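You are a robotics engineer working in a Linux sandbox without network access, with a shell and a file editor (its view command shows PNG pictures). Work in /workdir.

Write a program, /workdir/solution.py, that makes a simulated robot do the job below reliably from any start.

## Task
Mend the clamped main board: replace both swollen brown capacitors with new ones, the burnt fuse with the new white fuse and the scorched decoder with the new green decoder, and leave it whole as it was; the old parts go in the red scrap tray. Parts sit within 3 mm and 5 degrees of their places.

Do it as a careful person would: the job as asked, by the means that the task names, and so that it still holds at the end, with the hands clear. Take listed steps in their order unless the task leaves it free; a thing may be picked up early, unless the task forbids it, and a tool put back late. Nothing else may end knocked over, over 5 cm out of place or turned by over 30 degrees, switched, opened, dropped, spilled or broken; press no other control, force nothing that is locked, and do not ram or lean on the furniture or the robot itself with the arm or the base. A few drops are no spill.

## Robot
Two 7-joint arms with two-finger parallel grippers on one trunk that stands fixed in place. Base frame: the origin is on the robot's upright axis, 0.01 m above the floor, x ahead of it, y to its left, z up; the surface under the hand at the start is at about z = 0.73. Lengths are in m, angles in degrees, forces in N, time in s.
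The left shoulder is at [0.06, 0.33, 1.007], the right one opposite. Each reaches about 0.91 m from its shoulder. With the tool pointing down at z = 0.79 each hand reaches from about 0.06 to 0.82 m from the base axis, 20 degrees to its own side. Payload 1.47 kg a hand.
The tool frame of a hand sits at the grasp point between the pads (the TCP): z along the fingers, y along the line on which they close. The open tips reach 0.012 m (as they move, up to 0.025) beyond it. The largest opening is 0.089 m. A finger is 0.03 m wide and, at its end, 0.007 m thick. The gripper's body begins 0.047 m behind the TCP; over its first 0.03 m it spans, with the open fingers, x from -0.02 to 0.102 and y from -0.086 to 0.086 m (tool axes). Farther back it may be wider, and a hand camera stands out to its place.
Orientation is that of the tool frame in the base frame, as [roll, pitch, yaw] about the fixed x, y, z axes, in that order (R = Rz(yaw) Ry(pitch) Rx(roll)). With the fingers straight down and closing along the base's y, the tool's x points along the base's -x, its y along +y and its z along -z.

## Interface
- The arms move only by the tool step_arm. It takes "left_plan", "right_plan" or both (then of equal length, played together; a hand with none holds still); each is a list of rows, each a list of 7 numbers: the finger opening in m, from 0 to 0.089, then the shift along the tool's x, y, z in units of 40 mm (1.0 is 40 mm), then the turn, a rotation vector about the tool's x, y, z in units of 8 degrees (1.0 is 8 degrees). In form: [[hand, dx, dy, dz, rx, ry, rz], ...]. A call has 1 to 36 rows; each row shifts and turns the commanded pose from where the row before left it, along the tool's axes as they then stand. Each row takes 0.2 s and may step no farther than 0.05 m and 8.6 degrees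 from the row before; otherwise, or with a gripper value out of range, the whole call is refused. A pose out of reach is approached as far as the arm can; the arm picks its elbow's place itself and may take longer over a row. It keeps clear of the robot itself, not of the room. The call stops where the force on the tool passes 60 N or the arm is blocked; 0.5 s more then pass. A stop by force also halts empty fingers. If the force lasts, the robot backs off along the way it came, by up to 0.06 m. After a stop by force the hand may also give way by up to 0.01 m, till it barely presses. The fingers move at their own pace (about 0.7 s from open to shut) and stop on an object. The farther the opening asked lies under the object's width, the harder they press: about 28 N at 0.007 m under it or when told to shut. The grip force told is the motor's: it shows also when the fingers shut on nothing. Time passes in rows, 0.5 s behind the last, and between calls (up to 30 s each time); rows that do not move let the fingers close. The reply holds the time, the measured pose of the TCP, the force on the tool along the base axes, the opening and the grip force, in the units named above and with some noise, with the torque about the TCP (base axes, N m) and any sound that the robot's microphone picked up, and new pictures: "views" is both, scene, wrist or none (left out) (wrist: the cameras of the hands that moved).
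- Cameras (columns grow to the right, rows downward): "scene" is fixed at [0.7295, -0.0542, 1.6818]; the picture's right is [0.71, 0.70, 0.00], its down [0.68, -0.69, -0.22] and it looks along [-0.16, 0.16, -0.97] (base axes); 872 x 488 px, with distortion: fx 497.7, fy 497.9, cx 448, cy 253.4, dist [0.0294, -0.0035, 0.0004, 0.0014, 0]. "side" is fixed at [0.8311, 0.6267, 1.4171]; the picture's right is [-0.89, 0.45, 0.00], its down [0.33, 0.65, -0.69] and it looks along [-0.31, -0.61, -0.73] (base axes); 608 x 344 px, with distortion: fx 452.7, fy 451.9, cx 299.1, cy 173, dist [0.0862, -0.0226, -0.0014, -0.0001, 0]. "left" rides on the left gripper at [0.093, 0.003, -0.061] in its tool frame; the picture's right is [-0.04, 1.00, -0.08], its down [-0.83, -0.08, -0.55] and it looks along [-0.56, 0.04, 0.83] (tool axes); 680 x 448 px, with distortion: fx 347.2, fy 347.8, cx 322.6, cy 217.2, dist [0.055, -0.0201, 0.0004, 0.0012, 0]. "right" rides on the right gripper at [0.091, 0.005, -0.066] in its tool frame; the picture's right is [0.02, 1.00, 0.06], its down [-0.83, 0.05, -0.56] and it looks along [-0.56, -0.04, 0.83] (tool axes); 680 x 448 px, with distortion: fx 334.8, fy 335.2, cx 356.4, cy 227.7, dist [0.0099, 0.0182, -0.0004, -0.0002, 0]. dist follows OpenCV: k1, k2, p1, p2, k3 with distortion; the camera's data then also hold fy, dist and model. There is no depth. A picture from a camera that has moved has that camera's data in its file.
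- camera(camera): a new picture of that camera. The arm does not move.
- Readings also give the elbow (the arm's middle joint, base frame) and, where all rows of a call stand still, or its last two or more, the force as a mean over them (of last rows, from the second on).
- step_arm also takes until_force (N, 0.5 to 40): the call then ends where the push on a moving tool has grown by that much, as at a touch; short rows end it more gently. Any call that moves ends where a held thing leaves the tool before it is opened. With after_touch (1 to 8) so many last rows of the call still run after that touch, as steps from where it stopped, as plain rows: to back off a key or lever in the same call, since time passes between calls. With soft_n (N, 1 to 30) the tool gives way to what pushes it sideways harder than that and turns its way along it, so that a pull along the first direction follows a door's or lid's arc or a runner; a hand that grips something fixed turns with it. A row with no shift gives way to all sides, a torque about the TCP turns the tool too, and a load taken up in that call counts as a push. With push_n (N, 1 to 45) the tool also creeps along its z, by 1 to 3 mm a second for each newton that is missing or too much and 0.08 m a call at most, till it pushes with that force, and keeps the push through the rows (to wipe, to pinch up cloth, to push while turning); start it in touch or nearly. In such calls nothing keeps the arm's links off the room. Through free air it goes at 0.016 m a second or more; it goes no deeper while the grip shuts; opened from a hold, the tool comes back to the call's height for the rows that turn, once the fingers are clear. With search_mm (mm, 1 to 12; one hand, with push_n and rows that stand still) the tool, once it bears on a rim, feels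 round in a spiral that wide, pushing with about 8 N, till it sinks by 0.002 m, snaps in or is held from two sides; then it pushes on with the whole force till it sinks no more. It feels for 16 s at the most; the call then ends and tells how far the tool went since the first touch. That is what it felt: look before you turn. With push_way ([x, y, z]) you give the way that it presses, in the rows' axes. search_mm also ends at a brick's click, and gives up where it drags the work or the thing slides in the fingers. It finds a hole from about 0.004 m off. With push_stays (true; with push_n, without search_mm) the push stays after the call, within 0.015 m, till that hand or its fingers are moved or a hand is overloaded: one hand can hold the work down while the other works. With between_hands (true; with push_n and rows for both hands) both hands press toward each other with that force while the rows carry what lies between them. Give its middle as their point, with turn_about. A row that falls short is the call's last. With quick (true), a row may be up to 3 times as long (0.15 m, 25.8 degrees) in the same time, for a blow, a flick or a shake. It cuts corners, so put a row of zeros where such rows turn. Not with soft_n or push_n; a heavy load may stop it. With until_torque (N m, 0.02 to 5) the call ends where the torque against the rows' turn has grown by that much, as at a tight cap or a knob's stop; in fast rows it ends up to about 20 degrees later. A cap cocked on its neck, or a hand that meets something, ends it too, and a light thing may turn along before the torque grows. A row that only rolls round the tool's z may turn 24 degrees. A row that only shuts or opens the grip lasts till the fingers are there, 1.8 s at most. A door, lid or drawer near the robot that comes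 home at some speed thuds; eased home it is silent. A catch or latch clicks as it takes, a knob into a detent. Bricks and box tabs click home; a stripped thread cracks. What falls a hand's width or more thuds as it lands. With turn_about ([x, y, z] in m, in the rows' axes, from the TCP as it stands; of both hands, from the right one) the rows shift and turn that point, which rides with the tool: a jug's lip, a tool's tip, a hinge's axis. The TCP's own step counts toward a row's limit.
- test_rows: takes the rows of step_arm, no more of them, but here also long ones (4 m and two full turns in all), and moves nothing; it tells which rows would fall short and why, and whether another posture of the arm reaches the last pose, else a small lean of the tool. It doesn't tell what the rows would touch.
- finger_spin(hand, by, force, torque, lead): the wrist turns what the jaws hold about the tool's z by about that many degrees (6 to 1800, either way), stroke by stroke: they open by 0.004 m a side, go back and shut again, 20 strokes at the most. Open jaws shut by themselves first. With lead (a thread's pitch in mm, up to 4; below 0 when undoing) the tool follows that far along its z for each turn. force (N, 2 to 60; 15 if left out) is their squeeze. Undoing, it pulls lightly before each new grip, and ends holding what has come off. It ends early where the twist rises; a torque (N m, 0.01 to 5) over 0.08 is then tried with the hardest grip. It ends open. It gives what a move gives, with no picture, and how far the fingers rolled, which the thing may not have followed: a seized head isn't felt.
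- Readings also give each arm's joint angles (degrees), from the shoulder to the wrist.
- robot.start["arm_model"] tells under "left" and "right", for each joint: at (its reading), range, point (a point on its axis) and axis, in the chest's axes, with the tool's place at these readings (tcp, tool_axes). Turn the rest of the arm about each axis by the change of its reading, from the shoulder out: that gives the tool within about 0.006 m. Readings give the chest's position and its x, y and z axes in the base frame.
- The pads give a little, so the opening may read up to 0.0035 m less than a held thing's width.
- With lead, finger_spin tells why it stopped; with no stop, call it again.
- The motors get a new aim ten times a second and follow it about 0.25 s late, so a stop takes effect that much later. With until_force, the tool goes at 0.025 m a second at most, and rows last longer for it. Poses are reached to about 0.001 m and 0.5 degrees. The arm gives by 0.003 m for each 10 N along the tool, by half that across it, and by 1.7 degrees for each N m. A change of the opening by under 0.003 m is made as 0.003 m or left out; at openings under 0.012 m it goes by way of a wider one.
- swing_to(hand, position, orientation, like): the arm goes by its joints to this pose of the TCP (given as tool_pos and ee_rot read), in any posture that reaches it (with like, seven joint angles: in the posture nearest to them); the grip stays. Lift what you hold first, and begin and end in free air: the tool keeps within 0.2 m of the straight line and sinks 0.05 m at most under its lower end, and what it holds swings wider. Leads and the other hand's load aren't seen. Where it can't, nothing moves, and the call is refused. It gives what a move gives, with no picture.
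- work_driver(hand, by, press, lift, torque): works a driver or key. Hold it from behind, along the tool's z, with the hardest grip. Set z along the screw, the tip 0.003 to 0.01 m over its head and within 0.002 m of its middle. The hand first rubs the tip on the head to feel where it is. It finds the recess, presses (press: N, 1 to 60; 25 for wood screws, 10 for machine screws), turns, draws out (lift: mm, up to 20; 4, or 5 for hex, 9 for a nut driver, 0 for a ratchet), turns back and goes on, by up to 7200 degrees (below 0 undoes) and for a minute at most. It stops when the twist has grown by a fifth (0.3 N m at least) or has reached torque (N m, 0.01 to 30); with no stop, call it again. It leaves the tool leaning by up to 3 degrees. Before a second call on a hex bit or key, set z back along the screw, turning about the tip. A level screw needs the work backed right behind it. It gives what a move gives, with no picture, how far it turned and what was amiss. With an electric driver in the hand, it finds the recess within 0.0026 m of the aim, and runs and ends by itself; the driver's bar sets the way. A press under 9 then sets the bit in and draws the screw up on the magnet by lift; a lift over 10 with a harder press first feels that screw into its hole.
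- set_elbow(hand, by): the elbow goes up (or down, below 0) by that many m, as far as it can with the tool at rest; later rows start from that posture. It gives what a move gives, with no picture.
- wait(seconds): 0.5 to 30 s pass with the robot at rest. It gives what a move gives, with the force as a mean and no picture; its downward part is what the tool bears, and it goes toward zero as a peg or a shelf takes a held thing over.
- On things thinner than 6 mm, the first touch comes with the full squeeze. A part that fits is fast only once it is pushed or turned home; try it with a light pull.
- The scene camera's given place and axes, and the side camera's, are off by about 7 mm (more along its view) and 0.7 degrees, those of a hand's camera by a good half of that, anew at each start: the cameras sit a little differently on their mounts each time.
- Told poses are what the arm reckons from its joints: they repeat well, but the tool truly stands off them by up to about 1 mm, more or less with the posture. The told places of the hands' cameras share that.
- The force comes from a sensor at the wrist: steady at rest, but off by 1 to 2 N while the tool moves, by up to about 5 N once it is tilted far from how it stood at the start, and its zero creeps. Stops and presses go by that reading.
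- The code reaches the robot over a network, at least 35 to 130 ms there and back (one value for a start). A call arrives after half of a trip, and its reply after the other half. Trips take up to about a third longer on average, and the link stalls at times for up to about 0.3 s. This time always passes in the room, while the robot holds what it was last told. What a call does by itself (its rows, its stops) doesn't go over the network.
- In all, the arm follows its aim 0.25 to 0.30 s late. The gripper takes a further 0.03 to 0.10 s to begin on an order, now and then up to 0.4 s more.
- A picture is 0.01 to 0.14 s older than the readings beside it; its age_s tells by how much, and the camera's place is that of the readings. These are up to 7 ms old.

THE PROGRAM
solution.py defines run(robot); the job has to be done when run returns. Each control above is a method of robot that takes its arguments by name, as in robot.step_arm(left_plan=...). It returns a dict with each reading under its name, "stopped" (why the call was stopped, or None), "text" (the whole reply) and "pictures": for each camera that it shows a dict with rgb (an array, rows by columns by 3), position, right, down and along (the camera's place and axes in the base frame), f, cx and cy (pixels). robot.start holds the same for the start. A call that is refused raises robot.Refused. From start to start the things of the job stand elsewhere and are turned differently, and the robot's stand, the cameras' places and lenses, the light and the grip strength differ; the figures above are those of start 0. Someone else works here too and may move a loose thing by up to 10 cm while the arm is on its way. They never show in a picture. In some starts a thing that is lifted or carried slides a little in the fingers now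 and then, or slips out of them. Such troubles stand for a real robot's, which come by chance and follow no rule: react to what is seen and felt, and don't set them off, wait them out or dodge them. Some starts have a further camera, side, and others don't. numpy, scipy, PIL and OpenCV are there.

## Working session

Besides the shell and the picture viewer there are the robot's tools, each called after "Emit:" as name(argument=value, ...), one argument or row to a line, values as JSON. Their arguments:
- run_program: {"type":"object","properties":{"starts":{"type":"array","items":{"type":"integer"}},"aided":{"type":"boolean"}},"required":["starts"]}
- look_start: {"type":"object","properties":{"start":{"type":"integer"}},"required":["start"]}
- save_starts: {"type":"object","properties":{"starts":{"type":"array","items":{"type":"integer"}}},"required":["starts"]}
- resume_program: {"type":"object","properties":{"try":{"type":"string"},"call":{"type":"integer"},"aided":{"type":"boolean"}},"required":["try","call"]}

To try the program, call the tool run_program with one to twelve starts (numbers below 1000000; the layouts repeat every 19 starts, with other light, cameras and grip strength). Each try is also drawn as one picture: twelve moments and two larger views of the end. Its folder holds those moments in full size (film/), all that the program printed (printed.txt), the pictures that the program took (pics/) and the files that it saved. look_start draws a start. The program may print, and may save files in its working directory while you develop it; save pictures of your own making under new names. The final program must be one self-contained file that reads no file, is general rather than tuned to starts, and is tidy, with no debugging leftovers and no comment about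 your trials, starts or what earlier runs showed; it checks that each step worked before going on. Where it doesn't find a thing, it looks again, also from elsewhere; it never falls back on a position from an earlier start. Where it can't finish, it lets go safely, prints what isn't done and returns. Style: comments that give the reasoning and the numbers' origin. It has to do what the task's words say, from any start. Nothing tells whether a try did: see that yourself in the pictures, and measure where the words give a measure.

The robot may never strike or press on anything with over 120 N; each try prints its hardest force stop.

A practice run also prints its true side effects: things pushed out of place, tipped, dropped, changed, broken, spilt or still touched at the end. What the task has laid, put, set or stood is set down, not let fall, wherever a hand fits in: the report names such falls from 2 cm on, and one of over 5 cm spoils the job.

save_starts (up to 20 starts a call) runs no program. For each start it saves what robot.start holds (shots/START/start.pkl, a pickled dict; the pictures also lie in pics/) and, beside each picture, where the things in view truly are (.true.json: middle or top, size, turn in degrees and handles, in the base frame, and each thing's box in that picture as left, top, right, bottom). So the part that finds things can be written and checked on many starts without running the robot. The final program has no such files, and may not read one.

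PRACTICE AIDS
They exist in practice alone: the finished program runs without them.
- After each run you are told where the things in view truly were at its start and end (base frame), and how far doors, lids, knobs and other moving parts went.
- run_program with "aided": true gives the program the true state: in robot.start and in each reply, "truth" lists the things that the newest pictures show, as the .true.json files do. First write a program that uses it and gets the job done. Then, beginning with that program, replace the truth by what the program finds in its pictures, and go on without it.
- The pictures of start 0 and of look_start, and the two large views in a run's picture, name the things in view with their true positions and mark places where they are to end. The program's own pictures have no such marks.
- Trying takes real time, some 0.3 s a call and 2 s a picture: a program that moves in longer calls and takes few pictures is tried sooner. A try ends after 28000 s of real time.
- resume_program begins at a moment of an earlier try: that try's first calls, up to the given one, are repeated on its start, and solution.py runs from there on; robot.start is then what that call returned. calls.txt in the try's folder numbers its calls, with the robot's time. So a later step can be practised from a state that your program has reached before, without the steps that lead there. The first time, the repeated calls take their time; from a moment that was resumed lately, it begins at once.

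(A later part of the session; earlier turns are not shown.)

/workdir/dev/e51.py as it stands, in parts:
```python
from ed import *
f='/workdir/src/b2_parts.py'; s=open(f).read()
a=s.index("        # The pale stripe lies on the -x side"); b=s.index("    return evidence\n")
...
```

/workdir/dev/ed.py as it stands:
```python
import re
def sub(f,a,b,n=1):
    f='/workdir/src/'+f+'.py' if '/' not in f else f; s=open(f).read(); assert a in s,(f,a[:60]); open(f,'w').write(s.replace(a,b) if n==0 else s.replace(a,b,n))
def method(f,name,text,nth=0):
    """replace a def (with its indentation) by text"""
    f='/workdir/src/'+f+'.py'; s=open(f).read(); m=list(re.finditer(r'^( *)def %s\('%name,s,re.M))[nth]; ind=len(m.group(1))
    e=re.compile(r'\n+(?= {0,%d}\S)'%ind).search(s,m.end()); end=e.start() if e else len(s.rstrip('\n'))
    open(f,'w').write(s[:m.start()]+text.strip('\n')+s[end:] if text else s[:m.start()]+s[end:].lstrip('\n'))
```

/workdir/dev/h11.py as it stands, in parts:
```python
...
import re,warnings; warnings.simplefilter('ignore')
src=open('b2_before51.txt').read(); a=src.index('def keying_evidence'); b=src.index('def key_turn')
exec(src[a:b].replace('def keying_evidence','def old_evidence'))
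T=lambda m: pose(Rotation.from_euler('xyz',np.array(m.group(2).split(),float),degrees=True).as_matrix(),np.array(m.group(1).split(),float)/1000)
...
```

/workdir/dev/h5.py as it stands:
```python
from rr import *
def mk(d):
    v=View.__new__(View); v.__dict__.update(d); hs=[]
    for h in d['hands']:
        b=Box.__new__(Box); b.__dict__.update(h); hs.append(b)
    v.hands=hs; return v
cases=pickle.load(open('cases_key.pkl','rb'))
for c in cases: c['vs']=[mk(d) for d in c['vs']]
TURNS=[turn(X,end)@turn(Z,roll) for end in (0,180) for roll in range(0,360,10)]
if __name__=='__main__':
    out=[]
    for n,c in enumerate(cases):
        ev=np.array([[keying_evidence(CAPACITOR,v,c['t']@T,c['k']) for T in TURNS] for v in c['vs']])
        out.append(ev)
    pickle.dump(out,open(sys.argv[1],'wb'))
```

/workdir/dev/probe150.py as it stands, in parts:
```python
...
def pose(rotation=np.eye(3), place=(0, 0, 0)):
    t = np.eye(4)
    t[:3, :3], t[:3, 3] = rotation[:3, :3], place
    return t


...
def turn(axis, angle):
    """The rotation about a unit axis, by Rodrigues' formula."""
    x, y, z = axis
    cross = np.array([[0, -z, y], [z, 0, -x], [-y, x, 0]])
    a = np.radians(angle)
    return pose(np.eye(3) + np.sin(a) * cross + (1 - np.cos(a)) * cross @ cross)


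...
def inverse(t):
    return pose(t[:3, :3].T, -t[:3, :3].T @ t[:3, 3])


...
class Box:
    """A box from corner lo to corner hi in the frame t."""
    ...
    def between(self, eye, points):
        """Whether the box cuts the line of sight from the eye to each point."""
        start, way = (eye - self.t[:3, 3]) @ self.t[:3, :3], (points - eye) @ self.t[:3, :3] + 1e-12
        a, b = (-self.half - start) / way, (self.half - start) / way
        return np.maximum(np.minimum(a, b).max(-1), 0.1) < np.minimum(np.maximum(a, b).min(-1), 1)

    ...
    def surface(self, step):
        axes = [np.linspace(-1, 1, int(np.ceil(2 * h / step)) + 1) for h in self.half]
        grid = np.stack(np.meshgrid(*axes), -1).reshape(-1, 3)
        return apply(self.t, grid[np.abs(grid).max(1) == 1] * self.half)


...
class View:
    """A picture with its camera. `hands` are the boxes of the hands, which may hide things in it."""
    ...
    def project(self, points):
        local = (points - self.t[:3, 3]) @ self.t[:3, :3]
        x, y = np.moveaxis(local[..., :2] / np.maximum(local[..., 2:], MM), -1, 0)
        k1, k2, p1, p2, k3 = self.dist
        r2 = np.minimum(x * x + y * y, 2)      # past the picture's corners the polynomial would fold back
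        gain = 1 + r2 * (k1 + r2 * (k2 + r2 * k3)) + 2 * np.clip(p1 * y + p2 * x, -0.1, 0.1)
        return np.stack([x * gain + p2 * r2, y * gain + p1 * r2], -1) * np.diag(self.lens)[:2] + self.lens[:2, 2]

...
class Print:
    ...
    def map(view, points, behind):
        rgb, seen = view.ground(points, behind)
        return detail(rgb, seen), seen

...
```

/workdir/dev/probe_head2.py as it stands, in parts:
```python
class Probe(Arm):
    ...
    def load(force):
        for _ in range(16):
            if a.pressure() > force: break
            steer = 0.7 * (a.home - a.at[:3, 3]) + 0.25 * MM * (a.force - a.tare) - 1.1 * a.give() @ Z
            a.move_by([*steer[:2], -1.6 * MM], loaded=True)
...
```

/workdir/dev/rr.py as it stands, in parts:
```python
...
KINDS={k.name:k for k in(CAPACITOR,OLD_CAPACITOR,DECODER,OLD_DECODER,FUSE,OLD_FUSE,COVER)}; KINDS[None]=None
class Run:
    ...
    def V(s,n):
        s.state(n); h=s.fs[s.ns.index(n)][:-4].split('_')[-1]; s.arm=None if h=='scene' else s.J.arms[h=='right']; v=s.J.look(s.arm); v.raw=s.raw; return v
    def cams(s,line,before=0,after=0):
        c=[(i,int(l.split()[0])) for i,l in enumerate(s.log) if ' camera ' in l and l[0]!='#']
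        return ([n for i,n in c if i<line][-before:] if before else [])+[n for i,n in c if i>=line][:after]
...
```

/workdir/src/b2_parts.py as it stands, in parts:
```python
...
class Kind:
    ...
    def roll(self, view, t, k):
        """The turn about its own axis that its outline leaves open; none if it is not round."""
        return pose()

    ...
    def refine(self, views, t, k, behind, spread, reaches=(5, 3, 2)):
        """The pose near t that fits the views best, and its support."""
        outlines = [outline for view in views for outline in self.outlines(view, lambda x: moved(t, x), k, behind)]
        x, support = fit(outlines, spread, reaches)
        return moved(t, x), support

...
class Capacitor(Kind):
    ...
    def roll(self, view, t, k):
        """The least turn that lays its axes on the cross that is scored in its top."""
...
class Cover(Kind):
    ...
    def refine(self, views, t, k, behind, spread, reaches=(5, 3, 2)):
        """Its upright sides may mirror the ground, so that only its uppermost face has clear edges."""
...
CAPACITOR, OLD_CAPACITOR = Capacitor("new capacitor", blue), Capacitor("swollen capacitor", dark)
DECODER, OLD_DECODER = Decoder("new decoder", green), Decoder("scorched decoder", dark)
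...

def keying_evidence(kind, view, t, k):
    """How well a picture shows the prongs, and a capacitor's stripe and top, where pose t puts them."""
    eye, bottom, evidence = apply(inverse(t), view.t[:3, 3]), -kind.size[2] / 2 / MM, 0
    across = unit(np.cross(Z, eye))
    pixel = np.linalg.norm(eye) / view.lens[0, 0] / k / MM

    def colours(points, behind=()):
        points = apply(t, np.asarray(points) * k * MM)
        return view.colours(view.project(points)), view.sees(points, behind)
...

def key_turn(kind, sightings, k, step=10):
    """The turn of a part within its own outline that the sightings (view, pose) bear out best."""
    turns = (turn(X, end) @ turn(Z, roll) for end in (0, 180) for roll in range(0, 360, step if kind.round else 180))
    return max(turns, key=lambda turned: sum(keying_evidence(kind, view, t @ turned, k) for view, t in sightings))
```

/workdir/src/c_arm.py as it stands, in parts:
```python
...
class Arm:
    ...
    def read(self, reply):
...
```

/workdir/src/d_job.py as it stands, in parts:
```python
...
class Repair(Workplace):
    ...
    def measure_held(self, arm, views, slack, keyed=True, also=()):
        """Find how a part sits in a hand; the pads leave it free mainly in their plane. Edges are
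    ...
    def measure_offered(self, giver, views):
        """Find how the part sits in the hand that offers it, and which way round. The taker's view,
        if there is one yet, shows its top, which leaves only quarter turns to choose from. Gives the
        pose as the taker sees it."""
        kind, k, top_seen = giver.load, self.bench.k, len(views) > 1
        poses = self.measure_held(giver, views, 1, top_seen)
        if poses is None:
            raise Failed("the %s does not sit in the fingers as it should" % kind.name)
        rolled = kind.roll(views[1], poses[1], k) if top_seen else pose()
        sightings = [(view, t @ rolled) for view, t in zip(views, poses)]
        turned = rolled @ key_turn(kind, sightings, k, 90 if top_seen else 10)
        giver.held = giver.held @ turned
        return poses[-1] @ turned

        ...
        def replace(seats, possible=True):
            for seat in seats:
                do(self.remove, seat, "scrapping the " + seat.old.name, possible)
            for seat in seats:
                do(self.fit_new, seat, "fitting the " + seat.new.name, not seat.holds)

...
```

Emit:
run_program(
  starts=[167,168,169,170,171,172,173,174,175,176,177,178],
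)

```text
start 167: the program ran to its end; ended at 1056 s after 703 calls; force stops 0; side effects: none; picture: runs/047_start167/film.png
truly, at the start (base frame, m): clamped main board middle [0.583, 0.027, 0.775], turned -93.0 degrees; new blue capacitor middle [0.754, -0.046, 0.759], turned 177.0 degrees; new blue capacitor middle [0.713, 0.046, 0.759], turned -109.0 degrees; new white fuse middle [0.558, 0.344, 0.759], turned -77.0 degrees; new green decoder middle [0.47, 0.222, 0.756], turned 39.0 degrees; tin shield cover middle [0.599, -0.021, 0.799], turned -93.0 degrees; swollen brown capacitor middle [0.558, 0.095, 0.801], turned -93.0 degrees; swollen brown capacitor middle [0.616, 0.092, 0.801], turned -93.0 degrees; burnt fuse middle [0.545, 0.031, 0.791], turned -93.0 degrees; red scrap tray top [0.607, -0.182, 0.76], turned -92.0 degrees; slate work mat middle [0.591, 0.064, 0.758], turned -92.0 degrees; red scrap tray middle [0.607, -0.182, 0.769], turned -92.0 degrees
truly, at the end (base frame, m): clamped main board middle [0.583, 0.028, 0.775], turned -93.0 degrees; new blue capacitor middle [0.616, 0.092, 0.801], turned -94.0 degrees; new blue capacitor middle [0.558, 0.095, 0.801], turned -94.0 degrees; new white fuse middle [0.545, 0.032, 0.791], turned -93.0 degrees; new green decoder middle [0.599, -0.021, 0.797], turned -93.0 degrees; tin shield cover middle [0.599, -0.021, 0.799], turned -93.0 degrees; swollen brown capacitor middle [0.603, -0.206, 0.771], turned -31.0 degrees; swollen brown capacitor middle [0.592, -0.157, 0.771], turned -147.0 degrees; burnt fuse middle [0.631, -0.121, 0.763], turned 178.0 degrees; scorched decoder middle [0.628, -0.177, 0.764], turned -39.0 degrees; red scrap tray top [0.607, -0.182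, 0.76], turned -92.0 degrees; blue cloth middle [0.569, -0.451, 0.769], its own corners [[0.699, -0.499, 0.749], [0.653, -0.424, 0.749], [0.504, -0.389, 0.749], [0.438, -0.533, 0.77]], 28% lying open; red scrap tray middle [0.607, -0.182, 0.769], turned -92.0 degrees
Trouble: the right hand missed the new capacitor
Trouble: something lies in the way of the burnt fuse
Trouble: the left hand missed the new decoder
The board is mended.

start 168: the program ran to its end; ended at 961 s after 599 calls; force stops 0; side effects: none; picture: runs/047_start168/film.png
truly, at the start (base frame, m): clamped main board middle [0.57, -0.094, 0.775], turned -95.0 degrees; new blue capacitor middle [0.573, 0.071, 0.767], turned 127.0 degrees; new blue capacitor middle [0.724, 0.2, 0.759], turned 64.0 degrees; new white fuse middle [0.54, 0.206, 0.759], turned -148.0 degrees; new green decoder middle [0.484, 0.118, 0.76], turned 87.0 degrees; tin shield cover middle [0.583, -0.144, 0.799], turned -95.0 degrees; swollen brown capacitor middle [0.547, -0.026, 0.8], turned -95.0 degrees; swollen brown capacitor middle [0.605, -0.031, 0.8], turned -95.0 degrees; burnt fuse middle [0.532, -0.089, 0.791], turned -95.0 degrees; red scrap tray top [0.6, -0.299, 0.76], turned -90.0 degrees; slate work mat middle [0.577, -0.054, 0.757], turned -90.0 degrees; red scrap tray middle [0.6, -0.299, 0.771], turned -90.0 degrees
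truly, at the end (base frame, m): clamped main board middle [0.569, -0.094, 0.775], turned -95.0 degrees; new blue capacitor middle [0.605, -0.031, 0.8], turned -95.0 degrees; new blue capacitor middle [0.547, -0.026, 0.8], turned -94.0 degrees; new white fuse middle [0.532, -0.088, 0.791], turned -95.0 degrees; new green decoder middle [0.583, -0.143, 0.797], turned -95.0 degrees; tin shield cover middle [0.583, -0.143, 0.799], turned -95.0 degrees; swollen brown capacitor middle [0.567, -0.322, 0.776], turned -123.0 degrees; swollen brown capacitor middle [0.623, -0.313, 0.771], turned -118.0 degrees; burnt fuse middle [0.569, -0.287, 0.763], turned -25.0 degrees; scorched decoder middle [0.596, -0.256, 0.764], turned -18.0 degrees; red scrap tray top [0.6, -0.299, 0.76], turned -90.0 degrees; blue cloth middle [0.542, -0.552, 0.769], its own corners [[0.672, -0.602, 0.749], [0.628, -0.526, 0.749], [0.479, -0.488, 0.749], [0.41, -0.631, 0.77]], 28% lying open; red scrap tray middle [0.6, -0.299, 0.771], turned -90.0 degrees
The board is mended.

start 169: the program ran to its end; ended at 912 s after 621 calls; force stops 0; side effects: none; picture: runs/047_start169/film.png
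truly, at the start (base frame, m): clamped main board middle [0.616, -0.162, 0.771], turned -92.0 degrees; new blue capacitor middle [0.651, -0.038, 0.763], turned 88.0 degrees; new blue capacitor middle [0.778, 0.006, 0.755], turned -168.0 degrees; new white fuse middle [0.72, 0.166, 0.755], turned -33.0 degrees; new green decoder middle [0.491, 0.01, 0.748], turned 56.0 degrees; tin shield cover middle [0.632, -0.21, 0.795], turned -92.0 degrees; swollen brown capacitor middle [0.591, -0.095, 0.796], turned -92.0 degrees; swollen brown capacitor middle [0.648, -0.097, 0.796], turned -92.0 degrees; burnt fuse middle [0.578, -0.158, 0.787], turned -92.0 degrees; red scrap tray top [0.627, -0.365, 0.757], turned -94.0 degrees; red scrap tray middle [0.627, -0.365, 0.767], turned -94.0 degrees; slate work mat middle [0.619, -0.121, 0.754], turned -94.0 degrees; blue cloth middle [0.56, -0.628, 0.765], its own corners [[0.686, -0.686, 0.745], [0.646, -0.608, 0.745], [0.5, -0.561, 0.745], [0.423, -0.7, 0.766]], 28% lying open
truly, at the end (base frame, m): clamped main board middle [0.615, -0.161, 0.771], turned -92.0 degrees; new blue capacitor middle [0.647, -0.096, 0.797], turned -92.0 degrees; new blue capacitor middle [0.59, -0.095, 0.796], turned -92.0 degrees; new white fuse middle [0.578, -0.158, 0.787], turned -92.0 degrees; new green decoder middle [0.632, -0.209, 0.793], turned -92.0 degrees; tin shield cover middle [0.632, -0.209, 0.795], turned -91.0 degrees; swollen brown capacitor middle [0.629, -0.388, 0.767], turned -102.0 degrees; swollen brown capacitor middle [0.631, -0.366, 0.775], turned -147.0 degrees; burnt fuse middle [0.678, -0.328, 0.76], turned -95.0 degrees; scorched decoder middle [0.633, -0.33, 0.761], turned -64.0 degrees; red scrap tray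 top [0.627, -0.365, 0.757], turned -94.0 degrees; red scrap tray middle [0.627, -0.365, 0.767], turned -94.0 degrees; blue cloth middle [0.56, -0.628, 0.765], its own corners [[0.686, -0.686, 0.745], [0.646, -0.608, 0.745], [0.5, -0.561, 0.745], [0.423, -0.7, 0.766]], 28% lying open; slate work mat middle [0.619, -0.121, 0.754], turned -94.0 degrees
The board is mended.

start 170: the program ran to its end; ended at 1295 s after 865 calls; force stops 0; side effects: none; picture: runs/047_start170/film.png
truly, at the start (base frame, m): clamped main board middle [0.644, 0.017, 0.763], turned -86.0 degrees; new blue capacitor middle [0.634, 0.282, 0.755], turned 76.0 degrees; new blue capacitor middle [0.739, 0.134, 0.755], turned -42.0 degrees; new white fuse middle [0.594, 0.268, 0.748], turned -119.0 degrees; new green decoder middle [0.5, 0.223, 0.741], turned 100.0 degrees; tin shield cover middle [0.665, -0.027, 0.786], turned -86.0 degrees; swollen brown capacitor middle [0.613, 0.078, 0.787], turned -86.0 degrees; swollen brown capacitor middle [0.668, 0.082, 0.787], turned -86.0 degrees; burnt fuse middle [0.608, 0.016, 0.778], turned -86.0 degrees; red scrap tray top [0.705, -0.212, 0.749], turned -83.0 degrees; slate work mat middle [0.654, 0.017, 0.746], turned -83.0 degrees; red scrap tray middle [0.705, -0.212, 0.759], turned -83.0 degrees
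truly, at the end (base frame, m): clamped main board middle [0.645, 0.018, 0.763], turned -87.0 degrees; new blue capacitor middle [0.615, 0.079, 0.787], turned -87.0 degrees; new blue capacitor middle [0.67, 0.082, 0.787], turned -86.0 degrees; new white fuse middle [0.609, 0.018, 0.778], turned -87.0 degrees; new green decoder middle [0.665, -0.027, 0.784], turned -87.0 degrees; tin shield cover middle [0.665, -0.027, 0.786], turned -87.0 degrees; swollen brown capacitor middle [0.672, -0.207, 0.76], turned -102.0 degrees; swollen brown capacitor middle [0.736, -0.22, 0.76], turned -108.0 degrees; burnt fuse middle [0.708, -0.185, 0.752], turned -146.0 degrees; scorched decoder middle [0.684, -0.242, 0.753], turned -87.0 degrees; red scrap tray top [0.705, -0.212, 0.749], turned -83.0 degrees; blue cloth middle [0.69, -0.493, 0.758], its own corners [[0.825, -0.526, 0.738], [0.771, -0.457, 0.738], [0.619, -0.438, 0.738], [0.57, -0.588, 0.759]], 28% lying open; red scrap tray middle [0.705, -0.212, 0.759], turned -83.0 degrees
Trouble: the new capacitor did not go in
The board is mended.

start 171: the program ran to its end; ended at 997 s after 704 calls; force stops 0; side effects: none; picture: runs/047_start171/film.png
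truly, at the start (base frame, m): clamped main board middle [0.653, 0.088, 0.756], turned -84.0 degrees; new blue capacitor middle [0.732, 0.257, 0.74], turned 86.0 degrees; new blue capacitor middle [0.761, 0.202, 0.74], turned -45.0 degrees; new white fuse middle [0.562, 0.364, 0.741], turned 135.0 degrees; new green decoder middle [0.526, 0.212, 0.741], turned 167.0 degrees; tin shield cover middle [0.675, 0.044, 0.779], turned -84.0 degrees; swollen brown capacitor middle [0.62, 0.148, 0.78], turned -84.0 degrees; swollen brown capacitor middle [0.675, 0.154, 0.78], turned -84.0 degrees; burnt fuse middle [0.617, 0.086, 0.771], turned -84.0 degrees; red scrap tray top [0.691, -0.164, 0.742], turned -83.0 degrees; red scrap tray middle [0.691, -0.164, 0.751], turned -83.0 degrees; slate work mat middle [0.638, 0.065, 0.739], turned -83.0 degrees
truly, at the end (base frame, m): clamped main board middle [0.653, 0.088, 0.756], turned -84.0 degrees; new blue capacitor middle [0.619, 0.148, 0.78], turned -84.0 degrees; new blue capacitor middle [0.674, 0.154, 0.78], turned -84.0 degrees; new white fuse middle [0.616, 0.086, 0.771], turned 96.0 degrees; new green decoder middle [0.674, 0.044, 0.777], turned -83.0 degrees; tin shield cover middle [0.674, 0.044, 0.779], turned -85.0 degrees; swollen brown capacitor middle [0.723, -0.132, 0.752], turned -76.0 degrees; swollen brown capacitor middle [0.667, -0.166, 0.752], turned -116.0 degrees; burnt fuse middle [0.739, -0.197, 0.745], turned -110.0 degrees; scorched decoder middle [0.701, -0.202, 0.745], turned -83.0 degrees; red scrap tray top [0.691, -0.164, 0.742], turned -83.0 degrees; blue cloth middle [0.662, -0.448, 0.751], its own corners [[0.796, -0.481, 0.731], [0.743, -0.411, 0.731], [0.591, -0.392, 0.731],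 [0.541, -0.543, 0.752]], 28% lying open
The board is mended.

start 172: the program ran to its end; ended at 1150 s after 783 calls; force stops 0; side effects: none; picture: runs/047_start172/film.png
truly, at the start (base frame, m): clamped main board middle [0.616, -0.095, 0.771], turned -86.0 degrees; new blue capacitor middle [0.672, 0.15, 0.763], turned 114.0 degrees; new blue capacitor middle [0.653, 0.084, 0.763], turned -98.0 degrees; new white fuse middle [0.58, 0.023, 0.755], turned -144.0 degrees; new green decoder middle [0.475, -0.009, 0.752], turned -163.0 degrees; tin shield cover middle [0.637, -0.142, 0.795], turned -86.0 degrees; swollen brown capacitor middle [0.584, -0.032, 0.796], turned -86.0 degrees; swollen brown capacitor middle [0.641, -0.028, 0.796], turned -86.0 degrees; burnt fuse middle [0.578, -0.096, 0.787], turned -86.0 degrees; red scrap tray top [0.666, -0.352, 0.756], turned -83.0 degrees; red scrap tray middle [0.666, -0.352, 0.765], turned -83.0 degrees; blue cloth middle [0.573, -0.557, 0.765], its own corners [[0.703, -0.605, 0.745], [0.657, -0.53, 0.745], [0.509, -0.495, 0.745], [0.442, -0.639, 0.766]], 28% lying open; slate work mat middle [0.612, -0.114, 0.754], turned -83.0 degrees
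truly, at the end (base frame, m): clamped main board middle [0.615, -0.095, 0.771], turned -86.0 degrees; new blue capacitor middle [0.641, -0.028, 0.796], turned -86.0 degrees; new blue capacitor middle [0.583, -0.032, 0.796], turned -86.0 degrees; new white fuse middle [0.578, -0.095, 0.786], turned -86.0 degrees; new green decoder middle [0.636, -0.141, 0.793], turned -86.0 degrees; tin shield cover middle [0.636, -0.141, 0.795], turned -86.0 degrees; swollen brown capacitor middle [0.644, -0.379, 0.767], turned -76.0 degrees; swollen brown capacitor middle [0.661, -0.33, 0.767], turned -159.0 degrees; burnt fuse middle [0.674, -0.344, 0.759], turned -156.0 degrees; scorched decoder middle [0.702, -0.378, 0.76], turned -83.0 degrees; red scrap tray top [0.666, -0.352, 0.756], turned -83.0 degrees; blue cloth middle [0.573, -0.557, 0.765], its own corners [[0.703, -0.605, 0.745], [0.657, -0.53, 0.745], [0.509, -0.495, 0.745], [0.442, -0.639, 0.766]], 28% lying open; red scrap tray middle [0.666, -0.352, 0.765], turned -83.0 degrees; slate work mat middle [0.612, -0.114, 0.754], turned -83.0 degrees
Trouble: the new fuse has slipped away
Trouble: the fingers met something beside the new fuse
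Trouble: the fingers met something beside the new fuse
Trouble: the fingers met something beside the new fuse
The board is mended.

start 173: the program ran to its end; ended at 987 s after 663 calls; force stops 0; side effects: none; picture: runs/047_start173/film.png
truly, at the start (base frame, m): clamped main board middle [0.66, -0.006, 0.764], turned -88.0 degrees; new blue capacitor middle [0.819, 0.253, 0.749], turned 73.0 degrees; new blue capacitor middle [0.801, 0.136, 0.749], turned 3.0 degrees; new white fuse middle [0.656, 0.331, 0.749], turned 44.0 degrees; new green decoder middle [0.56, 0.147, 0.742], turned -178.0 degrees; tin shield cover middle [0.679, -0.051, 0.787], turned -88.0 degrees; swollen brown capacitor middle [0.632, 0.055, 0.788], turned -88.0 degrees; swollen brown capacitor middle [0.687, 0.057, 0.788], turned -88.0 degrees; burnt fuse middle [0.625, -0.005, 0.779], turned -88.0 degrees; red scrap tray top [0.669, -0.215, 0.75], turned -96.0 degrees; red scrap tray middle [0.669, -0.215, 0.761], turned -96.0 degrees; slate work mat middle [0.67, 0.017, 0.748], turned -96.0 degrees
truly, at the end (base frame, m): clamped main board middle [0.66, -0.006, 0.764], turned -88.0 degrees; new blue capacitor middle [0.686, 0.057, 0.789], turned -88.0 degrees; new blue capacitor middle [0.632, 0.056, 0.788], turned -88.0 degrees; new white fuse middle [0.624, -0.005, 0.779], turned -88.0 degrees; new green decoder middle [0.678, -0.05, 0.785], turned -89.0 degrees; tin shield cover middle [0.678, -0.05, 0.787], turned -89.0 degrees; swollen brown capacitor middle [0.662, -0.232, 0.761], turned -118.0 degrees; swollen brown capacitor middle [0.653, -0.195, 0.761], turned -142.0 degrees; burnt fuse middle [0.689, -0.187, 0.753], turned -168.0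 degrees; scorched decoder middle [0.699, -0.204, 0.754], turned -168.0 degrees; red scrap tray top [0.669, -0.215, 0.75], turned -96.0 degrees; blue cloth middle [0.592, -0.488, 0.759], its own corners [[0.716, -0.55, 0.739], [0.679, -0.47, 0.739], [0.535, -0.419, 0.739], [0.453, -0.554, 0.761]], 28% lying open; red scrap tray middle [0.669, -0.215, 0.761], turned -96.0 degrees
The board is mended.

start 174: the program ran to its end; ended at 1080 s after 726 calls; force stops 0; side effects: none; picture: runs/047_start174/film.png
truly, at the start (base frame, m): clamped main board middle [0.6, -0.016, 0.771], turned -88.0 degrees; new blue capacitor middle [0.671, 0.23, 0.763], turned 129.0 degrees; new blue capacitor middle [0.732, 0.164, 0.755], turned -150.0 degrees; new white fuse middle [0.5, 0.207, 0.755], turned 71.0 degrees; new green decoder middle [0.507, -0.041, 0.756], turned 0.0 degrees; tin shield cover middle [0.619, -0.062, 0.795], turned -88.0 degrees; swollen brown capacitor middle [0.57, 0.048, 0.796], turned -88.0 degrees; swollen brown capacitor middle [0.627, 0.05, 0.796], turned -88.0 degrees; burnt fuse middle [0.562, -0.015, 0.786], turned -88.0 degrees; red scrap tray top [0.622, -0.264, 0.756], turned -88.0 degrees; red scrap tray middle [0.622, -0.264, 0.767], turned -88.0 degrees; slate work mat middle [0.59, -0.023, 0.754], turned -88.0 degrees; blue cloth middle [0.581, -0.535, 0.765], its own corners [[0.712, -0.579, 0.745], [0.665, -0.505, 0.745], [0.515, -0.474, 0.745], [0.452, -0.619, 0.766]], 28% lying open
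truly, at the end (base frame, m): clamped main board middle [0.598, -0.016, 0.771], turned -87.0 degrees; new blue capacitor middle [0.624, 0.051, 0.796], turned -86.0 degrees; new blue capacitor middle [0.568, 0.047, 0.796], turned -88.0 degrees; new white fuse middle [0.561, -0.016, 0.786], turned 93.0 degrees; new green decoder middle [0.618, -0.062, 0.792], turned -87.0 degrees; tin shield cover middle [0.618, -0.062, 0.795], turned -87.0 degrees; swollen brown capacitor middle [0.616, -0.264, 0.77], turned -133.0 degrees; swollen brown capacitor middle [0.646, -0.283, 0.767], turned -127.0 degrees; burnt fuse middle [0.638, -0.232, 0.76], turned -107.0 degrees; scorched decoder middle [0.608, -0.296, 0.76], turned -43.0 degrees; red scrap tray top [0.622, -0.264, 0.756], turned -88.0 degrees; blue cloth middle [0.581, -0.535, 0.765], its own corners [[0.712, -0.579, 0.745], [0.665, -0.505, 0.745], [0.515, -0.474, 0.745], [0.452, -0.619, 0.766]], 28% lying open; red scrap tray middle [0.622, -0.264, 0.767], turned -88.0 degrees
Trouble: the new fuse did not go in
The board is mended.

start 175: the program ran to its end; ended at 1200 s after 783 calls; force stops 0; side effects: none; picture: runs/047_start175/film.png
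truly, at the start (base frame, m): clamped main board middle [0.617, -0.026, 0.768], turned -92.0 degrees; new blue capacitor middle [0.74, -0.036, 0.753], turned 89.0 degrees; new blue capacitor middle [0.736, 0.214, 0.753], turned -12.0 degrees; new white fuse middle [0.547, 0.236, 0.753], turned -108.0 degrees; new green decoder middle [0.516, -0.032, 0.754], turned 20.0 degrees; tin shield cover middle [0.633, -0.074, 0.792], turned -92.0 degrees; swollen brown capacitor middle [0.593, 0.039, 0.793], turned -92.0 degrees; swollen brown capacitor middle [0.649, 0.036, 0.793], turned -92.0 degrees; burnt fuse middle [0.58, -0.023, 0.784], turned -92.0 degrees; red scrap tray top [0.645, -0.255, 0.754], turned -89.0 degrees; red scrap tray middle [0.645, -0.255, 0.763], turned -89.0 degrees; slate work mat middle [0.616, -0.017, 0.751], turned -89.0 degrees
truly, at the end (base frame, m): clamped main board middle [0.617, -0.026, 0.768], turned -92.0 degrees; new blue capacitor middle [0.649, 0.037, 0.793], turned -92.0 degrees; new blue capacitor middle [0.592, 0.039, 0.794], turned -92.0 degrees; new white fuse middle [0.58, -0.023, 0.784], turned -92.0 degrees; new green decoder middle [0.632, -0.074, 0.79], turned -92.0 degrees; tin shield cover middle [0.632, -0.074, 0.792], turned -93.0 degrees; swollen brown capacitor middle [0.644, -0.235, 0.764], turned -84.0 degrees; swollen brown capacitor middle [0.632, -0.26, 0.764], turned -100.0 degrees; burnt fuse middle [0.688, -0.232, 0.757], turned 126.0 degrees; scorched decoder middle [0.662, -0.28, 0.757], turned -113.0 degrees; red scrap tray top [0.648, -0.253, 0.754], turned -88.0 degrees; blue cloth middle [0.602, -0.528, 0.763], its own corners [[0.733, -0.574, 0.743], [0.687, -0.5, 0.743], [0.537, -0.467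, 0.743], [0.473, -0.611, 0.764]], 28% lying open; red scrap tray middle [0.648, -0.253, 0.763], turned -88.0 degrees
Trouble: the new capacitor cannot be handed over as it is held
Trouble: the new capacitor cannot be handed over as it is held
Trouble: the new capacitor cannot be handed over as it is held
Trouble: the new decoder cannot be handed over as it is held
The board is mended.

start 176: the program ran to its end; ended at 983 s after 638 calls; force stops 0; side effects: none; picture: runs/047_start176/film.png
truly, at the start (base frame, m): clamped main board middle [0.604, -0.097, 0.769], turned -87.0 degrees; new blue capacitor middle [0.702, 0.081, 0.761], turned 175.0 degrees; new blue capacitor middle [0.757, 0.146, 0.754], turned 167.0 degrees; new white fuse middle [0.56, 0.212, 0.754], turned -111.0 degrees; new green decoder middle [0.542, 0.102, 0.755], turned 58.0 degrees; tin shield cover middle [0.623, -0.142, 0.792], turned -87.0 degrees; swollen brown capacitor middle [0.574, -0.036, 0.793], turned -87.0 degrees; swollen brown capacitor middle [0.629, -0.033, 0.793], turned -87.0 degrees; burnt fuse middle [0.568, -0.097, 0.784], turned -87.0 degrees; red scrap tray top [0.606, -0.297, 0.755], turned -94.0 degrees; red scrap tray middle [0.606, -0.297, 0.766], turned -94.0 degrees; slate work mat middle [0.601, -0.062, 0.752], turned -95.0 degrees
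truly, at the end (base frame, m): clamped main board middle [0.604, -0.097, 0.769], turned -87.0 degrees; new blue capacitor middle [0.63, -0.033, 0.793], turned -87.0 degrees; new blue capacitor middle [0.574, -0.035, 0.793], turned -87.0 degrees; new white fuse middle [0.568, -0.097, 0.784], turned -87.0 degrees; new green decoder middle [0.624, -0.142, 0.79], turned -88.0 degrees; tin shield cover middle [0.624, -0.142, 0.792], turned -87.0 degrees; swollen brown capacitor middle [0.641, -0.25, 0.765], turned 89.0 degrees; swollen brown capacitor middle [0.586, -0.302, 0.766], turned -72.0 degrees; burnt fuse middle [0.654, -0.298, 0.758], turned -95.0 degrees; scorched decoder middle [0.606, -0.262, 0.759], turned -104.0 degrees; red scrap tray top [0.606, -0.297, 0.755], turned -95.0 degrees; blue cloth middle [0.545, -0.557, 0.764], its own corners [[0.671, -0.613, 0.744], [0.631, -0.535, 0.744], [0.485, -0.49, 0.744], [0.409, -0.629, 0.765]], 28% lying open; red scrap tray middle [0.606, -0.297, 0.766], turned -95.0 degrees
The board is mended.

start 177: the program ran to its end; ended at 996 s after 652 calls; force stops 0; side effects: none; picture: runs/047_start177/film.png
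truly, at the start (base frame, m): clamped main board middle [0.589, -0.15, 0.772], turned -88.0 degrees; new blue capacitor middle [0.716, 0.013, 0.756], turned -117.0 degrees; new blue capacitor middle [0.784, -0.222, 0.756], turned -11.0 degrees; new white fuse middle [0.558, 0.155, 0.756], turned -27.0 degrees; new green decoder middle [0.455, -0.006, 0.749], turned -113.0 degrees; tin shield cover middle [0.608, -0.197, 0.796], turned -88.0 degrees; swollen brown capacitor middle [0.559, -0.086, 0.797], turned -88.0 degrees; swollen brown capacitor middle [0.616, -0.084, 0.797], turned -88.0 degrees; burnt fuse middle [0.551, -0.149, 0.788], turned -88.0 degrees; red scrap tray top [0.597, -0.356, 0.757], turned -92.0 degrees; red scrap tray middle [0.597, -0.356, 0.767], turned -92.0 degrees; slate work mat middle [0.581, -0.113, 0.755], turned -92.0 degrees; blue cloth middle [0.537, -0.622, 0.766], its own corners [[0.665, -0.676, 0.746], [0.623, -0.599, 0.746], [0.476, -0.557, 0.746], [0.403, -0.698, 0.768]], 28% lying open
truly, at the end (base frame, m): clamped main board middle [0.588, -0.149, 0.772], turned -88.0 degrees; new blue capacitor middle [0.558, -0.085, 0.797], turned -88.0 degrees; new blue capacitor middle [0.615, -0.083, 0.797], turned -87.0 degrees; new white fuse middle [0.551, -0.149, 0.788], turned -88.0 degrees; new green decoder middle [0.608, -0.196, 0.794], turned -88.0 degrees; tin shield cover middle [0.608, -0.196, 0.796], turned -88.0 degrees; swollen brown capacitor middle [0.558, -0.375, 0.768], turned 24.0 degrees; swollen brown capacitor middle [0.628, -0.396, 0.768], turned 101.0 degrees; burnt fuse middle [0.602, -0.347, 0.76], turned -148.0 degrees; scorched decoder middle [0.592, -0.317, 0.761], turned -67.0 degrees; red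 scrap tray top [0.597, -0.356, 0.757], turned -92.0 degrees; red scrap tray middle [0.597, -0.356, 0.767], turned -92.0 degrees; blue cloth middle [0.537, -0.622, 0.766], its own corners [[0.665, -0.676, 0.746], [0.623, -0.599, 0.746], [0.476, -0.557, 0.746], [0.403, -0.698, 0.768]], 28% lying open; slate work mat middle [0.581, -0.113, 0.755], turned -92.0 degrees
The board is mended.

start 178: the program ran to its end; ended at 928 s after 597 calls; force stops 0; side effects: none; picture: runs/047_start178/film.png
truly, at the start (base frame, m): clamped main board middle [0.647, -0.039, 0.767], turned -87.0 degrees; new blue capacitor middle [0.708, 0.095, 0.759], turned -64.0 degrees; new blue capacitor middle [0.811, 0.221, 0.751], turned -46.0 degrees; new white fuse middle [0.629, 0.293, 0.751], turned -122.0 degrees; new green decoder middle [0.599, 0.203, 0.752], turned -40.0 degrees; tin shield cover middle [0.668, -0.085, 0.791], turned -87.0 degrees; swollen brown capacitor middle [0.616, 0.024, 0.792], turned -87.0 degrees; swollen brown capacitor middle [0.673, 0.027, 0.792], turned -87.0 degrees; burnt fuse middle [0.61, -0.039, 0.783], turned -87.0 degrees; red scrap tray top [0.684, -0.239, 0.752], turned -90.0 degrees; red scrap tray middle [0.684, -0.239, 0.762], turned -90.0 degrees; slate work mat middle [0.66, 0.002, 0.75], turned -90.0 degrees
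truly, at the end (base frame, m): clamped main board middle [0.647, -0.039, 0.767], turned -87.0 degrees; new blue capacitor middle [0.616, 0.025, 0.792], turned -87.0 degrees; new blue capacitor middle [0.673, 0.027, 0.792], turned -87.0 degrees; new white fuse middle [0.609, -0.039, 0.782], turned 93.0 degrees; new green decoder middle [0.667, -0.085, 0.789], turned -87.0 degrees; tin shield cover middle [0.667, -0.085, 0.791], turned -87.0 degrees; swollen brown capacitor middle [0.65, -0.261, 0.767], turned -117.0 degrees; swollen brown capacitor middle [0.682, -0.237, 0.77], turned -125.0 degrees; burnt fuse middle [0.696, -0.273, 0.755], turned -86.0 degrees; scorched decoder middle [0.65, -0.214, 0.756], turned -78.0 degrees; red scrap tray top [0.684, -0.239, 0.752], turned -90.0 degrees; blue cloth middle [0.634, -0.509, 0.761], its own corners [[0.763, -0.558, 0.741], [0.719, -0.483, 0.741], [0.57, -0.446, 0.741], [0.503, -0.589, 0.762]], 28% lying open; red scrap tray middle [0.684, -0.239, 0.762], turned -90.0 degrees
Trouble: the new capacitor has slipped away
The board is mended.
```

```bash
cd /workdir; cat dev/v2.py; head -5 runs/047_start175/calls.txt; ls runs/047_start175/pics | wc -l; cd dev; python - <<'E'
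import glob,json,numpy as np
for run in('047_start175','047_start170'):
  print(run)
  for f in sorted(glob.glob('/workdir/runs/%s/pics/*.json'%run),key=lambda f:int(f.split('/')[-1].split('_')[0])):
    if 'true' in f: continue
    p=json.load(open(f)); a=np.array(p['along']); q=np.array(p['position'])
    if np.linalg.norm(np.cross(np.array([.43,0,.865])-q,a))<.07 and np.linalg.norm(np.array([.43,0,.865])-q)<.21 and a[2]>-.7: print(f.split('/')[-1][:-5],q.round(2),end='; ')
  print()
E
```

```text
# v2.py RUN ZOOM R COLS x,y,z pics... : crops round a point from a run without logs
from off import *
import json
R=sorted(glob.glob('/workdir/runs/'+sys.argv[1]+'*'))[0]; S,r,cols=float(sys.argv[2]),int(sys.argv[3]),int(sys.argv[4]); c=np.array(sys.argv[5].split(','),float)/1000; ims=[]
for n in sys.argv[6:]:
    f=glob.glob(R+'/pics/%s_*.png'%n)[0]; p=json.load(open(f[:-3]+'json')); p['rgb']=cv2.imread(f)[:,:,::-1]; v=View(p); u=v.project(c)
    im=cv2.warpAffine(np.ascontiguousarray(p['rgb']),np.array([[S,0,-(u[0]-r)*S],[0,S,-(u[1]-r)*S]]),(int(2*r*S),)*2,flags=cv2.INTER_CUBIC); cv2.putText(im,n,(3,14),0,.5,(255,255,0),1); ims.append(im)
mont(ims,cols)
1 3.5 s swing_to
2 7.1 s swing_to
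3 7.2 s camera
4 9.5 s swing_to
5 9.6 s camera
240
047_start175
219_right [ 0.43 -0.1   0.85]; 254_right [ 0.43 -0.1   0.85]; 289_right [ 0.43 -0.1   0.85]; 326_right [ 0.43 -0.1   0.85]; 329_right [ 0.43 -0.1   0.85]; 422_left [0.42 0.11 0.85]; 426_left [0.42 0.11 0.85]; 701_left [0.42 0.11 0.85]; 736_left [0.42 0.11 0.85]; 739_left [0.42 0.11 0.85]; 740_right [ 0.35 -0.13  0.95]; 
047_start170
232_right [ 0.43 -0.11  0.84]; 235_right [ 0.43 -0.11  0.84]; 304_left [0.43 0.12 0.84]; 307_left [0.43 0.12 0.84]; 518_right [ 0.43 -0.11  0.84]; 521_right [ 0.43 -0.11  0.84]; 522_left [0.44 0.19 0.9 ]; 834_left [0.43 0.11 0.84]; 837_left [0.43 0.12 0.84]; 838_right [ 0.52 -0.12  0.95]; 
```

```bash
cd /workdir/dev && ls ../runs/047_start175/pics/*.png | sed 's/.*\///; s/.png//' | sort -n | awk -F_ '($1>165&&$1<335)||($1>660&&$1<745){printf "%s%s ",$1,substr($2,1,1)}'; python v2.py 047_start175 1.5 100 5 430,0,868 219 254 289 326 701
```

```text
166r 169r 174r 198r 200r 203r 208r 219r 223r 237r 239r 244r 254r 257r 271r 274r 279r 289r 292r 306r 308r 313r 326r 329r 330l 679r 681r 684r 686r 692l 701l 704l 718l 720l 722l 727l 736l 739l 740r 
```

View /workdir/pics/m.png

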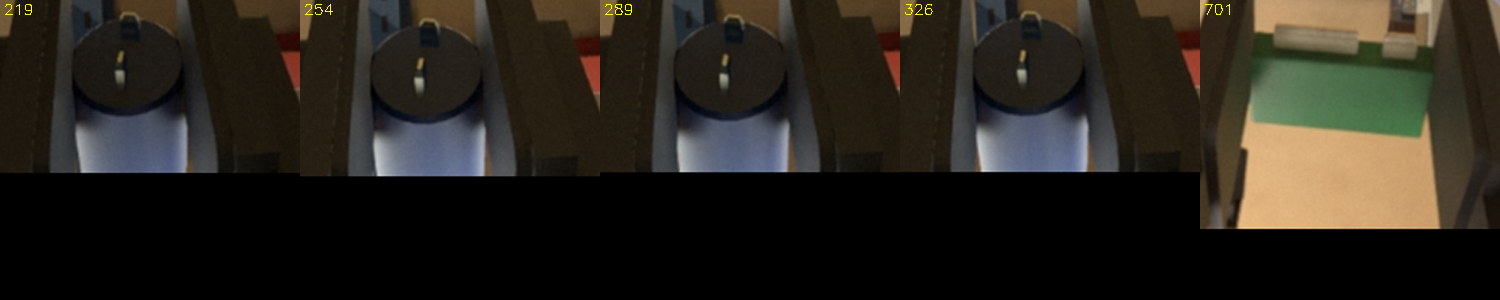

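```bash
cd /workdir/dev && cat > h12.py <<'E'
# first views at the hand-over, from all runs (also those without logs): the pose is fitted freely
from off import *
import json,warnings; warnings.simplefilter('ignore')
from multiprocessing import Pool
from rr import Run,KINDS
def crop(v,t,raw):
    c=np.int32(v.project(t[:3,3])); x0,y0=max(c[0]-110,0),max(c[1]-110,0); d=dict(v.__dict__)
    d['rgb']=v.rgb[y0:c[1]+110,x0:c[0]+110].copy(); d['raw']=raw[y0:c[1]+110,x0:c[0]+110].copy(); d['lens']=v.lens-np.array([[0,0,x0],[0,0,y0],[0,0,0]])
    pts=Box(t,-np.full(3,.028),np.full(3,.028)).surface(.005); d['hands']=[b.__dict__ for b in v.hands if b.between(v.t[:3,3],pts).any()]; return d
def work(name):
    res=[]
    try: r=Run(name)
    except Exception: return res
    if r.R.rstrip('/').split('/')[-1]!=name: return res
    for i,l in enumerate(r.log):
        if l.startswith('# >> hand_over'):
            js=[]
            for j in range(i+1,len(r.log)):
                if r.log[j].startswith('# >>'): break
                if r.log[j].startswith('# measure_offered'): js.append(j)
            for j,cnt in zip(js,(1,2)):
                ns=r.cams(j,cnt); vs=[r.V(n) for n in ns]; giver=[a for a in r.J.arms if a.load][0]; k=r.B.k; kind=giver.load
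                poses=r.J.measure_held(giver,vs,1,cnt>1)
                if poses is None: break
                rolled=kind.roll(vs[1],poses[1],k) if cnt>1 else pose()
                res.append(dict(name=name,ns=ns,kind=kind.name,ts=[p@rolled for p in poses],k=k,ok=len(js)>1,vs=[crop(v,p,v.raw) for v,p in zip(vs,poses)]))
    return res
if __name__=='__main__':
    cv2.setNumThreads(0)
    names=[f.split('/')[-2] for f in sorted(glob.glob('/workdir/runs/0[1-9]*/rec.pkl'))]
    with Pool(2) as p: out=sum(p.map(work,names,1),[])
    # 047_start175 has no log: borrow a typical pose in the camera's frame and fit
    for n,kind,h in((219,CAPACITOR,'right'),(254,CAPACITOR,'right'),(289,CAPACITOR,'right'),(326,CAPACITOR,'right'),(701,DECODER,'left'),(736,DECODER,'left')):
        f='/workdir/runs/047_start175/pics/%d_%s.png'%(n,h); p=json.load(open(f[:-3]+'json')); p['rgb']=cv2.imread(f)[:,:,::-1]; v=View(p)
        k=[o['k'] for o in out if o['name']=='046_start156'][0]
        rel=[inverse(o['vs'][0]['t'])@o['ts'][0] for o in out if o['kind']==kind.name and o['ok'] and len(o['vs'])==1][-14:]
        t,s=max((kind.refine([v],v.t@x,k,(),(3,3,3,3,3,3),(20,12,8,5,3,2,2)) for x in rel),key=lambda f:f[1]); print(n,s)
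        out.append(dict(name='047_start175',ns=[n],kind=kind.name,ts=[t],k=k,ok=True,vs=[crop(v,t,p['rgb'])]))
    pickle.dump(out,open('ho_cases.pkl','wb')); print(len(out))
E
time OMP_NUM_THREADS=1 python h12.py
cat > h13.py <<'E'
from h5 import *
src=open('b2_before51.txt').read(); a=src.index('def keying_evidence'); b=src.index('def key_turn')
exec(src[a:b].replace('def keying_evidence','def old_evidence'))
HO=pickle.load(open('ho_cases.pkl','rb'))
for c in HO: c['vs']=[mk(d) for d in c['vs']]
def ends(c,f):
    kind=KINDS[c['kind']]; step=180 if kind is DECODER else 10 if len(c['vs'])==1 else 90
    s=np.array([[sum(f(kind,v,t@turn(X,en)@turn(Z,ro),c['k']) for v,t in zip(c['vs'],c['ts'])) for ro in range(0,360,step)] for en in(0,180)]).max(1)
    return s[0]-s[1]
if __name__=='__main__':
  for kn in('new capacitor','new decoder'):
    for cnt in(1,2):
        cs=[(i,c) for i,c in enumerate(HO) if c['kind']==kn and len(c['vs'])==cnt]
        m=np.array([[ends(c,f) for f in(old_evidence,keying_evidence)] for i,c in cs])
        print(kn,cnt,len(cs),*np.percentile(m,[0,2,5,10,25,50],axis=0).T)
        for (i,c),x in zip(cs,m):
            if x.min()<.5: print('   ',i,c['name'],c['ns'],c['ok'],x)
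E
python h13.py
```

```text
219 0.9577499133151194
254 0.9271851806737575
289 0.8782155765371495
326 0.9999999999999989
701 0.4729502223005707
736 0.47095227535635825
376
new capacitor 1 136 [-0.38 -0.24  1.29  1.54  1.86  2.17] [-1.38 -1.24  0.03  0.35  0.79  1.31]
    0 016_start10 [174] True [2.06 0.21]
    10 016_start11 [175] True [ 2.44 -0.04]
    12 016_start11 [265] True [ 1.68 -0.46]
    34 020_start15 [353] True [ 1.54 -0.83]
    36 020_start15 [447] True [1.16 0.34]
    122 026_start107 [185] True [1.8  0.35]
    248 032_start123 [267] True [2.06 0.36]
    258 032_start125 [179] True [2.25 0.39]
    260 032_start125 [277] True [2.25 0.35]
    288 032_start130 [181] True [2.16 0.43]
    294 034_start133 [177] True [2.16 0.06]
    306 039_start145 [195] True [1.81 0.25]
    324 045_start109 [207] False [-0.29 -1.29]
    325 045_start109 [238] False [-0.24 -1.24]
    326 045_start109 [268] False [-0.25 -1.25]
    333 045_start145 [195] True [2.62 0.27]
    335 045_start145 [350] False [-0.38 -1.38]
    352 046_start145 [192] True [2.6  0.43]
new capacitor 2 128 [1.7  2.09 2.18 2.28 2.53 2.85] [0.98 1.09 1.23 1.55 2.44 2.98]
new decoder 1 57 [-0.08 -0.05  0.22  0.38  0.55  0.88] [-0.08 -0.05  0.22  0.38  0.55  0.88]
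    54 020_start18 [575] True [0.42 0.42]
    102 026_start103 [556] True [0.35 0.35]
    120 026_start106 [679] True [0.4 0.4]
    136 027_start106 [940] True [0.42 0.42]
    164 028_start110 [891] True [0.06 0.06]
    186 029_start113 [738] True [0.44 0.44]
    226 030_start119 [498] True [0.26 0.26]
    244 030_start122 [700] True [0.28 0.28]
    338 045_start145 [654] True [0.42 0.42]
    374 047_start175 [701] True [-0.08 -0.08]
    375 047_start175 [736] True [-0.07 -0.07]
new decoder 2 55 [1.01 1.08 1.16 1.24 1.45 1.69] [1.01 1.08 1.16 1.24 1.45 1.69]
real	0m26.897s
user	0m46.151s
sys	0m1.689s
```

```bash
cd /workdir/dev && cat > e52.py <<'E'
from ed import *
sub('b2_parts','def key_turn(kind, sightings, k, step=10):','def key_turn(kind, sightings, k, step=10, ends=(0, 180)):')
sub('b2_parts','for end in (0, 180) for roll in range','for end in ends for roll in range')
sub('d_job','''The taker's view,
        if there is one yet, shows its top, which leaves only quarter turns to choose from. Gives the
        pose as the taker sees it."""''','''The taker's view,
        if there is one yet, shows its top, which leaves only quarter turns to choose from; without it,
        the ends are too hard to tell apart and stay as they were. Gives the pose as the taker sees it."""''')
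sub('d_job','key_turn(kind, sightings, k, 90 if top_seen else 10)','(key_turn(kind, sightings, k, 90) if top_seen else key_turn(kind, sightings, k, ends=(0,)))')
E
python e52.py; awk 'length>120{print FILENAME": "FNR}' ../src/*.py; ls ../runs/047_start170/pics/*.png | sed 's/.*\///; s/.png//' | sort -n | awk -F_ '($1>280&&$1<570){printf "%s%s ",$1,substr($2,1,1)}'; python v2.py 047_start170 2.5 60 5 430,10,862 307 308 521 522; cp ../pics/m.png ../pics/m1.png
```

```text
285l 287l 293l 304l 307l 308r 324r 329r 330l 362r 363l 365r 366l 399r 400l 402r 403l 436r 437l 439r 440l 469r 470l 477r 492l 495l 499r 501r 506r 518r 521r 522l 535l 540l 541r 
```

View /workdir/pics/m1.png

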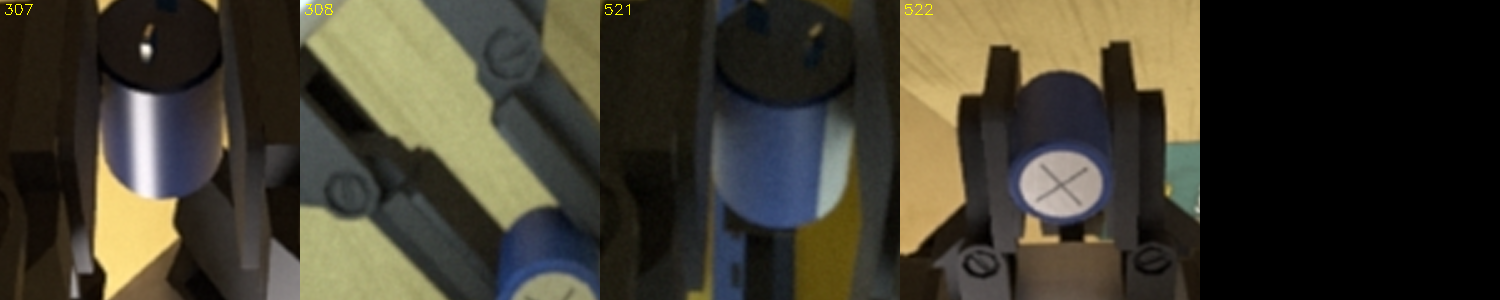

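```bash
cd /workdir/dev && python v2.py 047_start170 2.5 70 4 615,79,797 329 330 540 541
```

```text
(no output)
```

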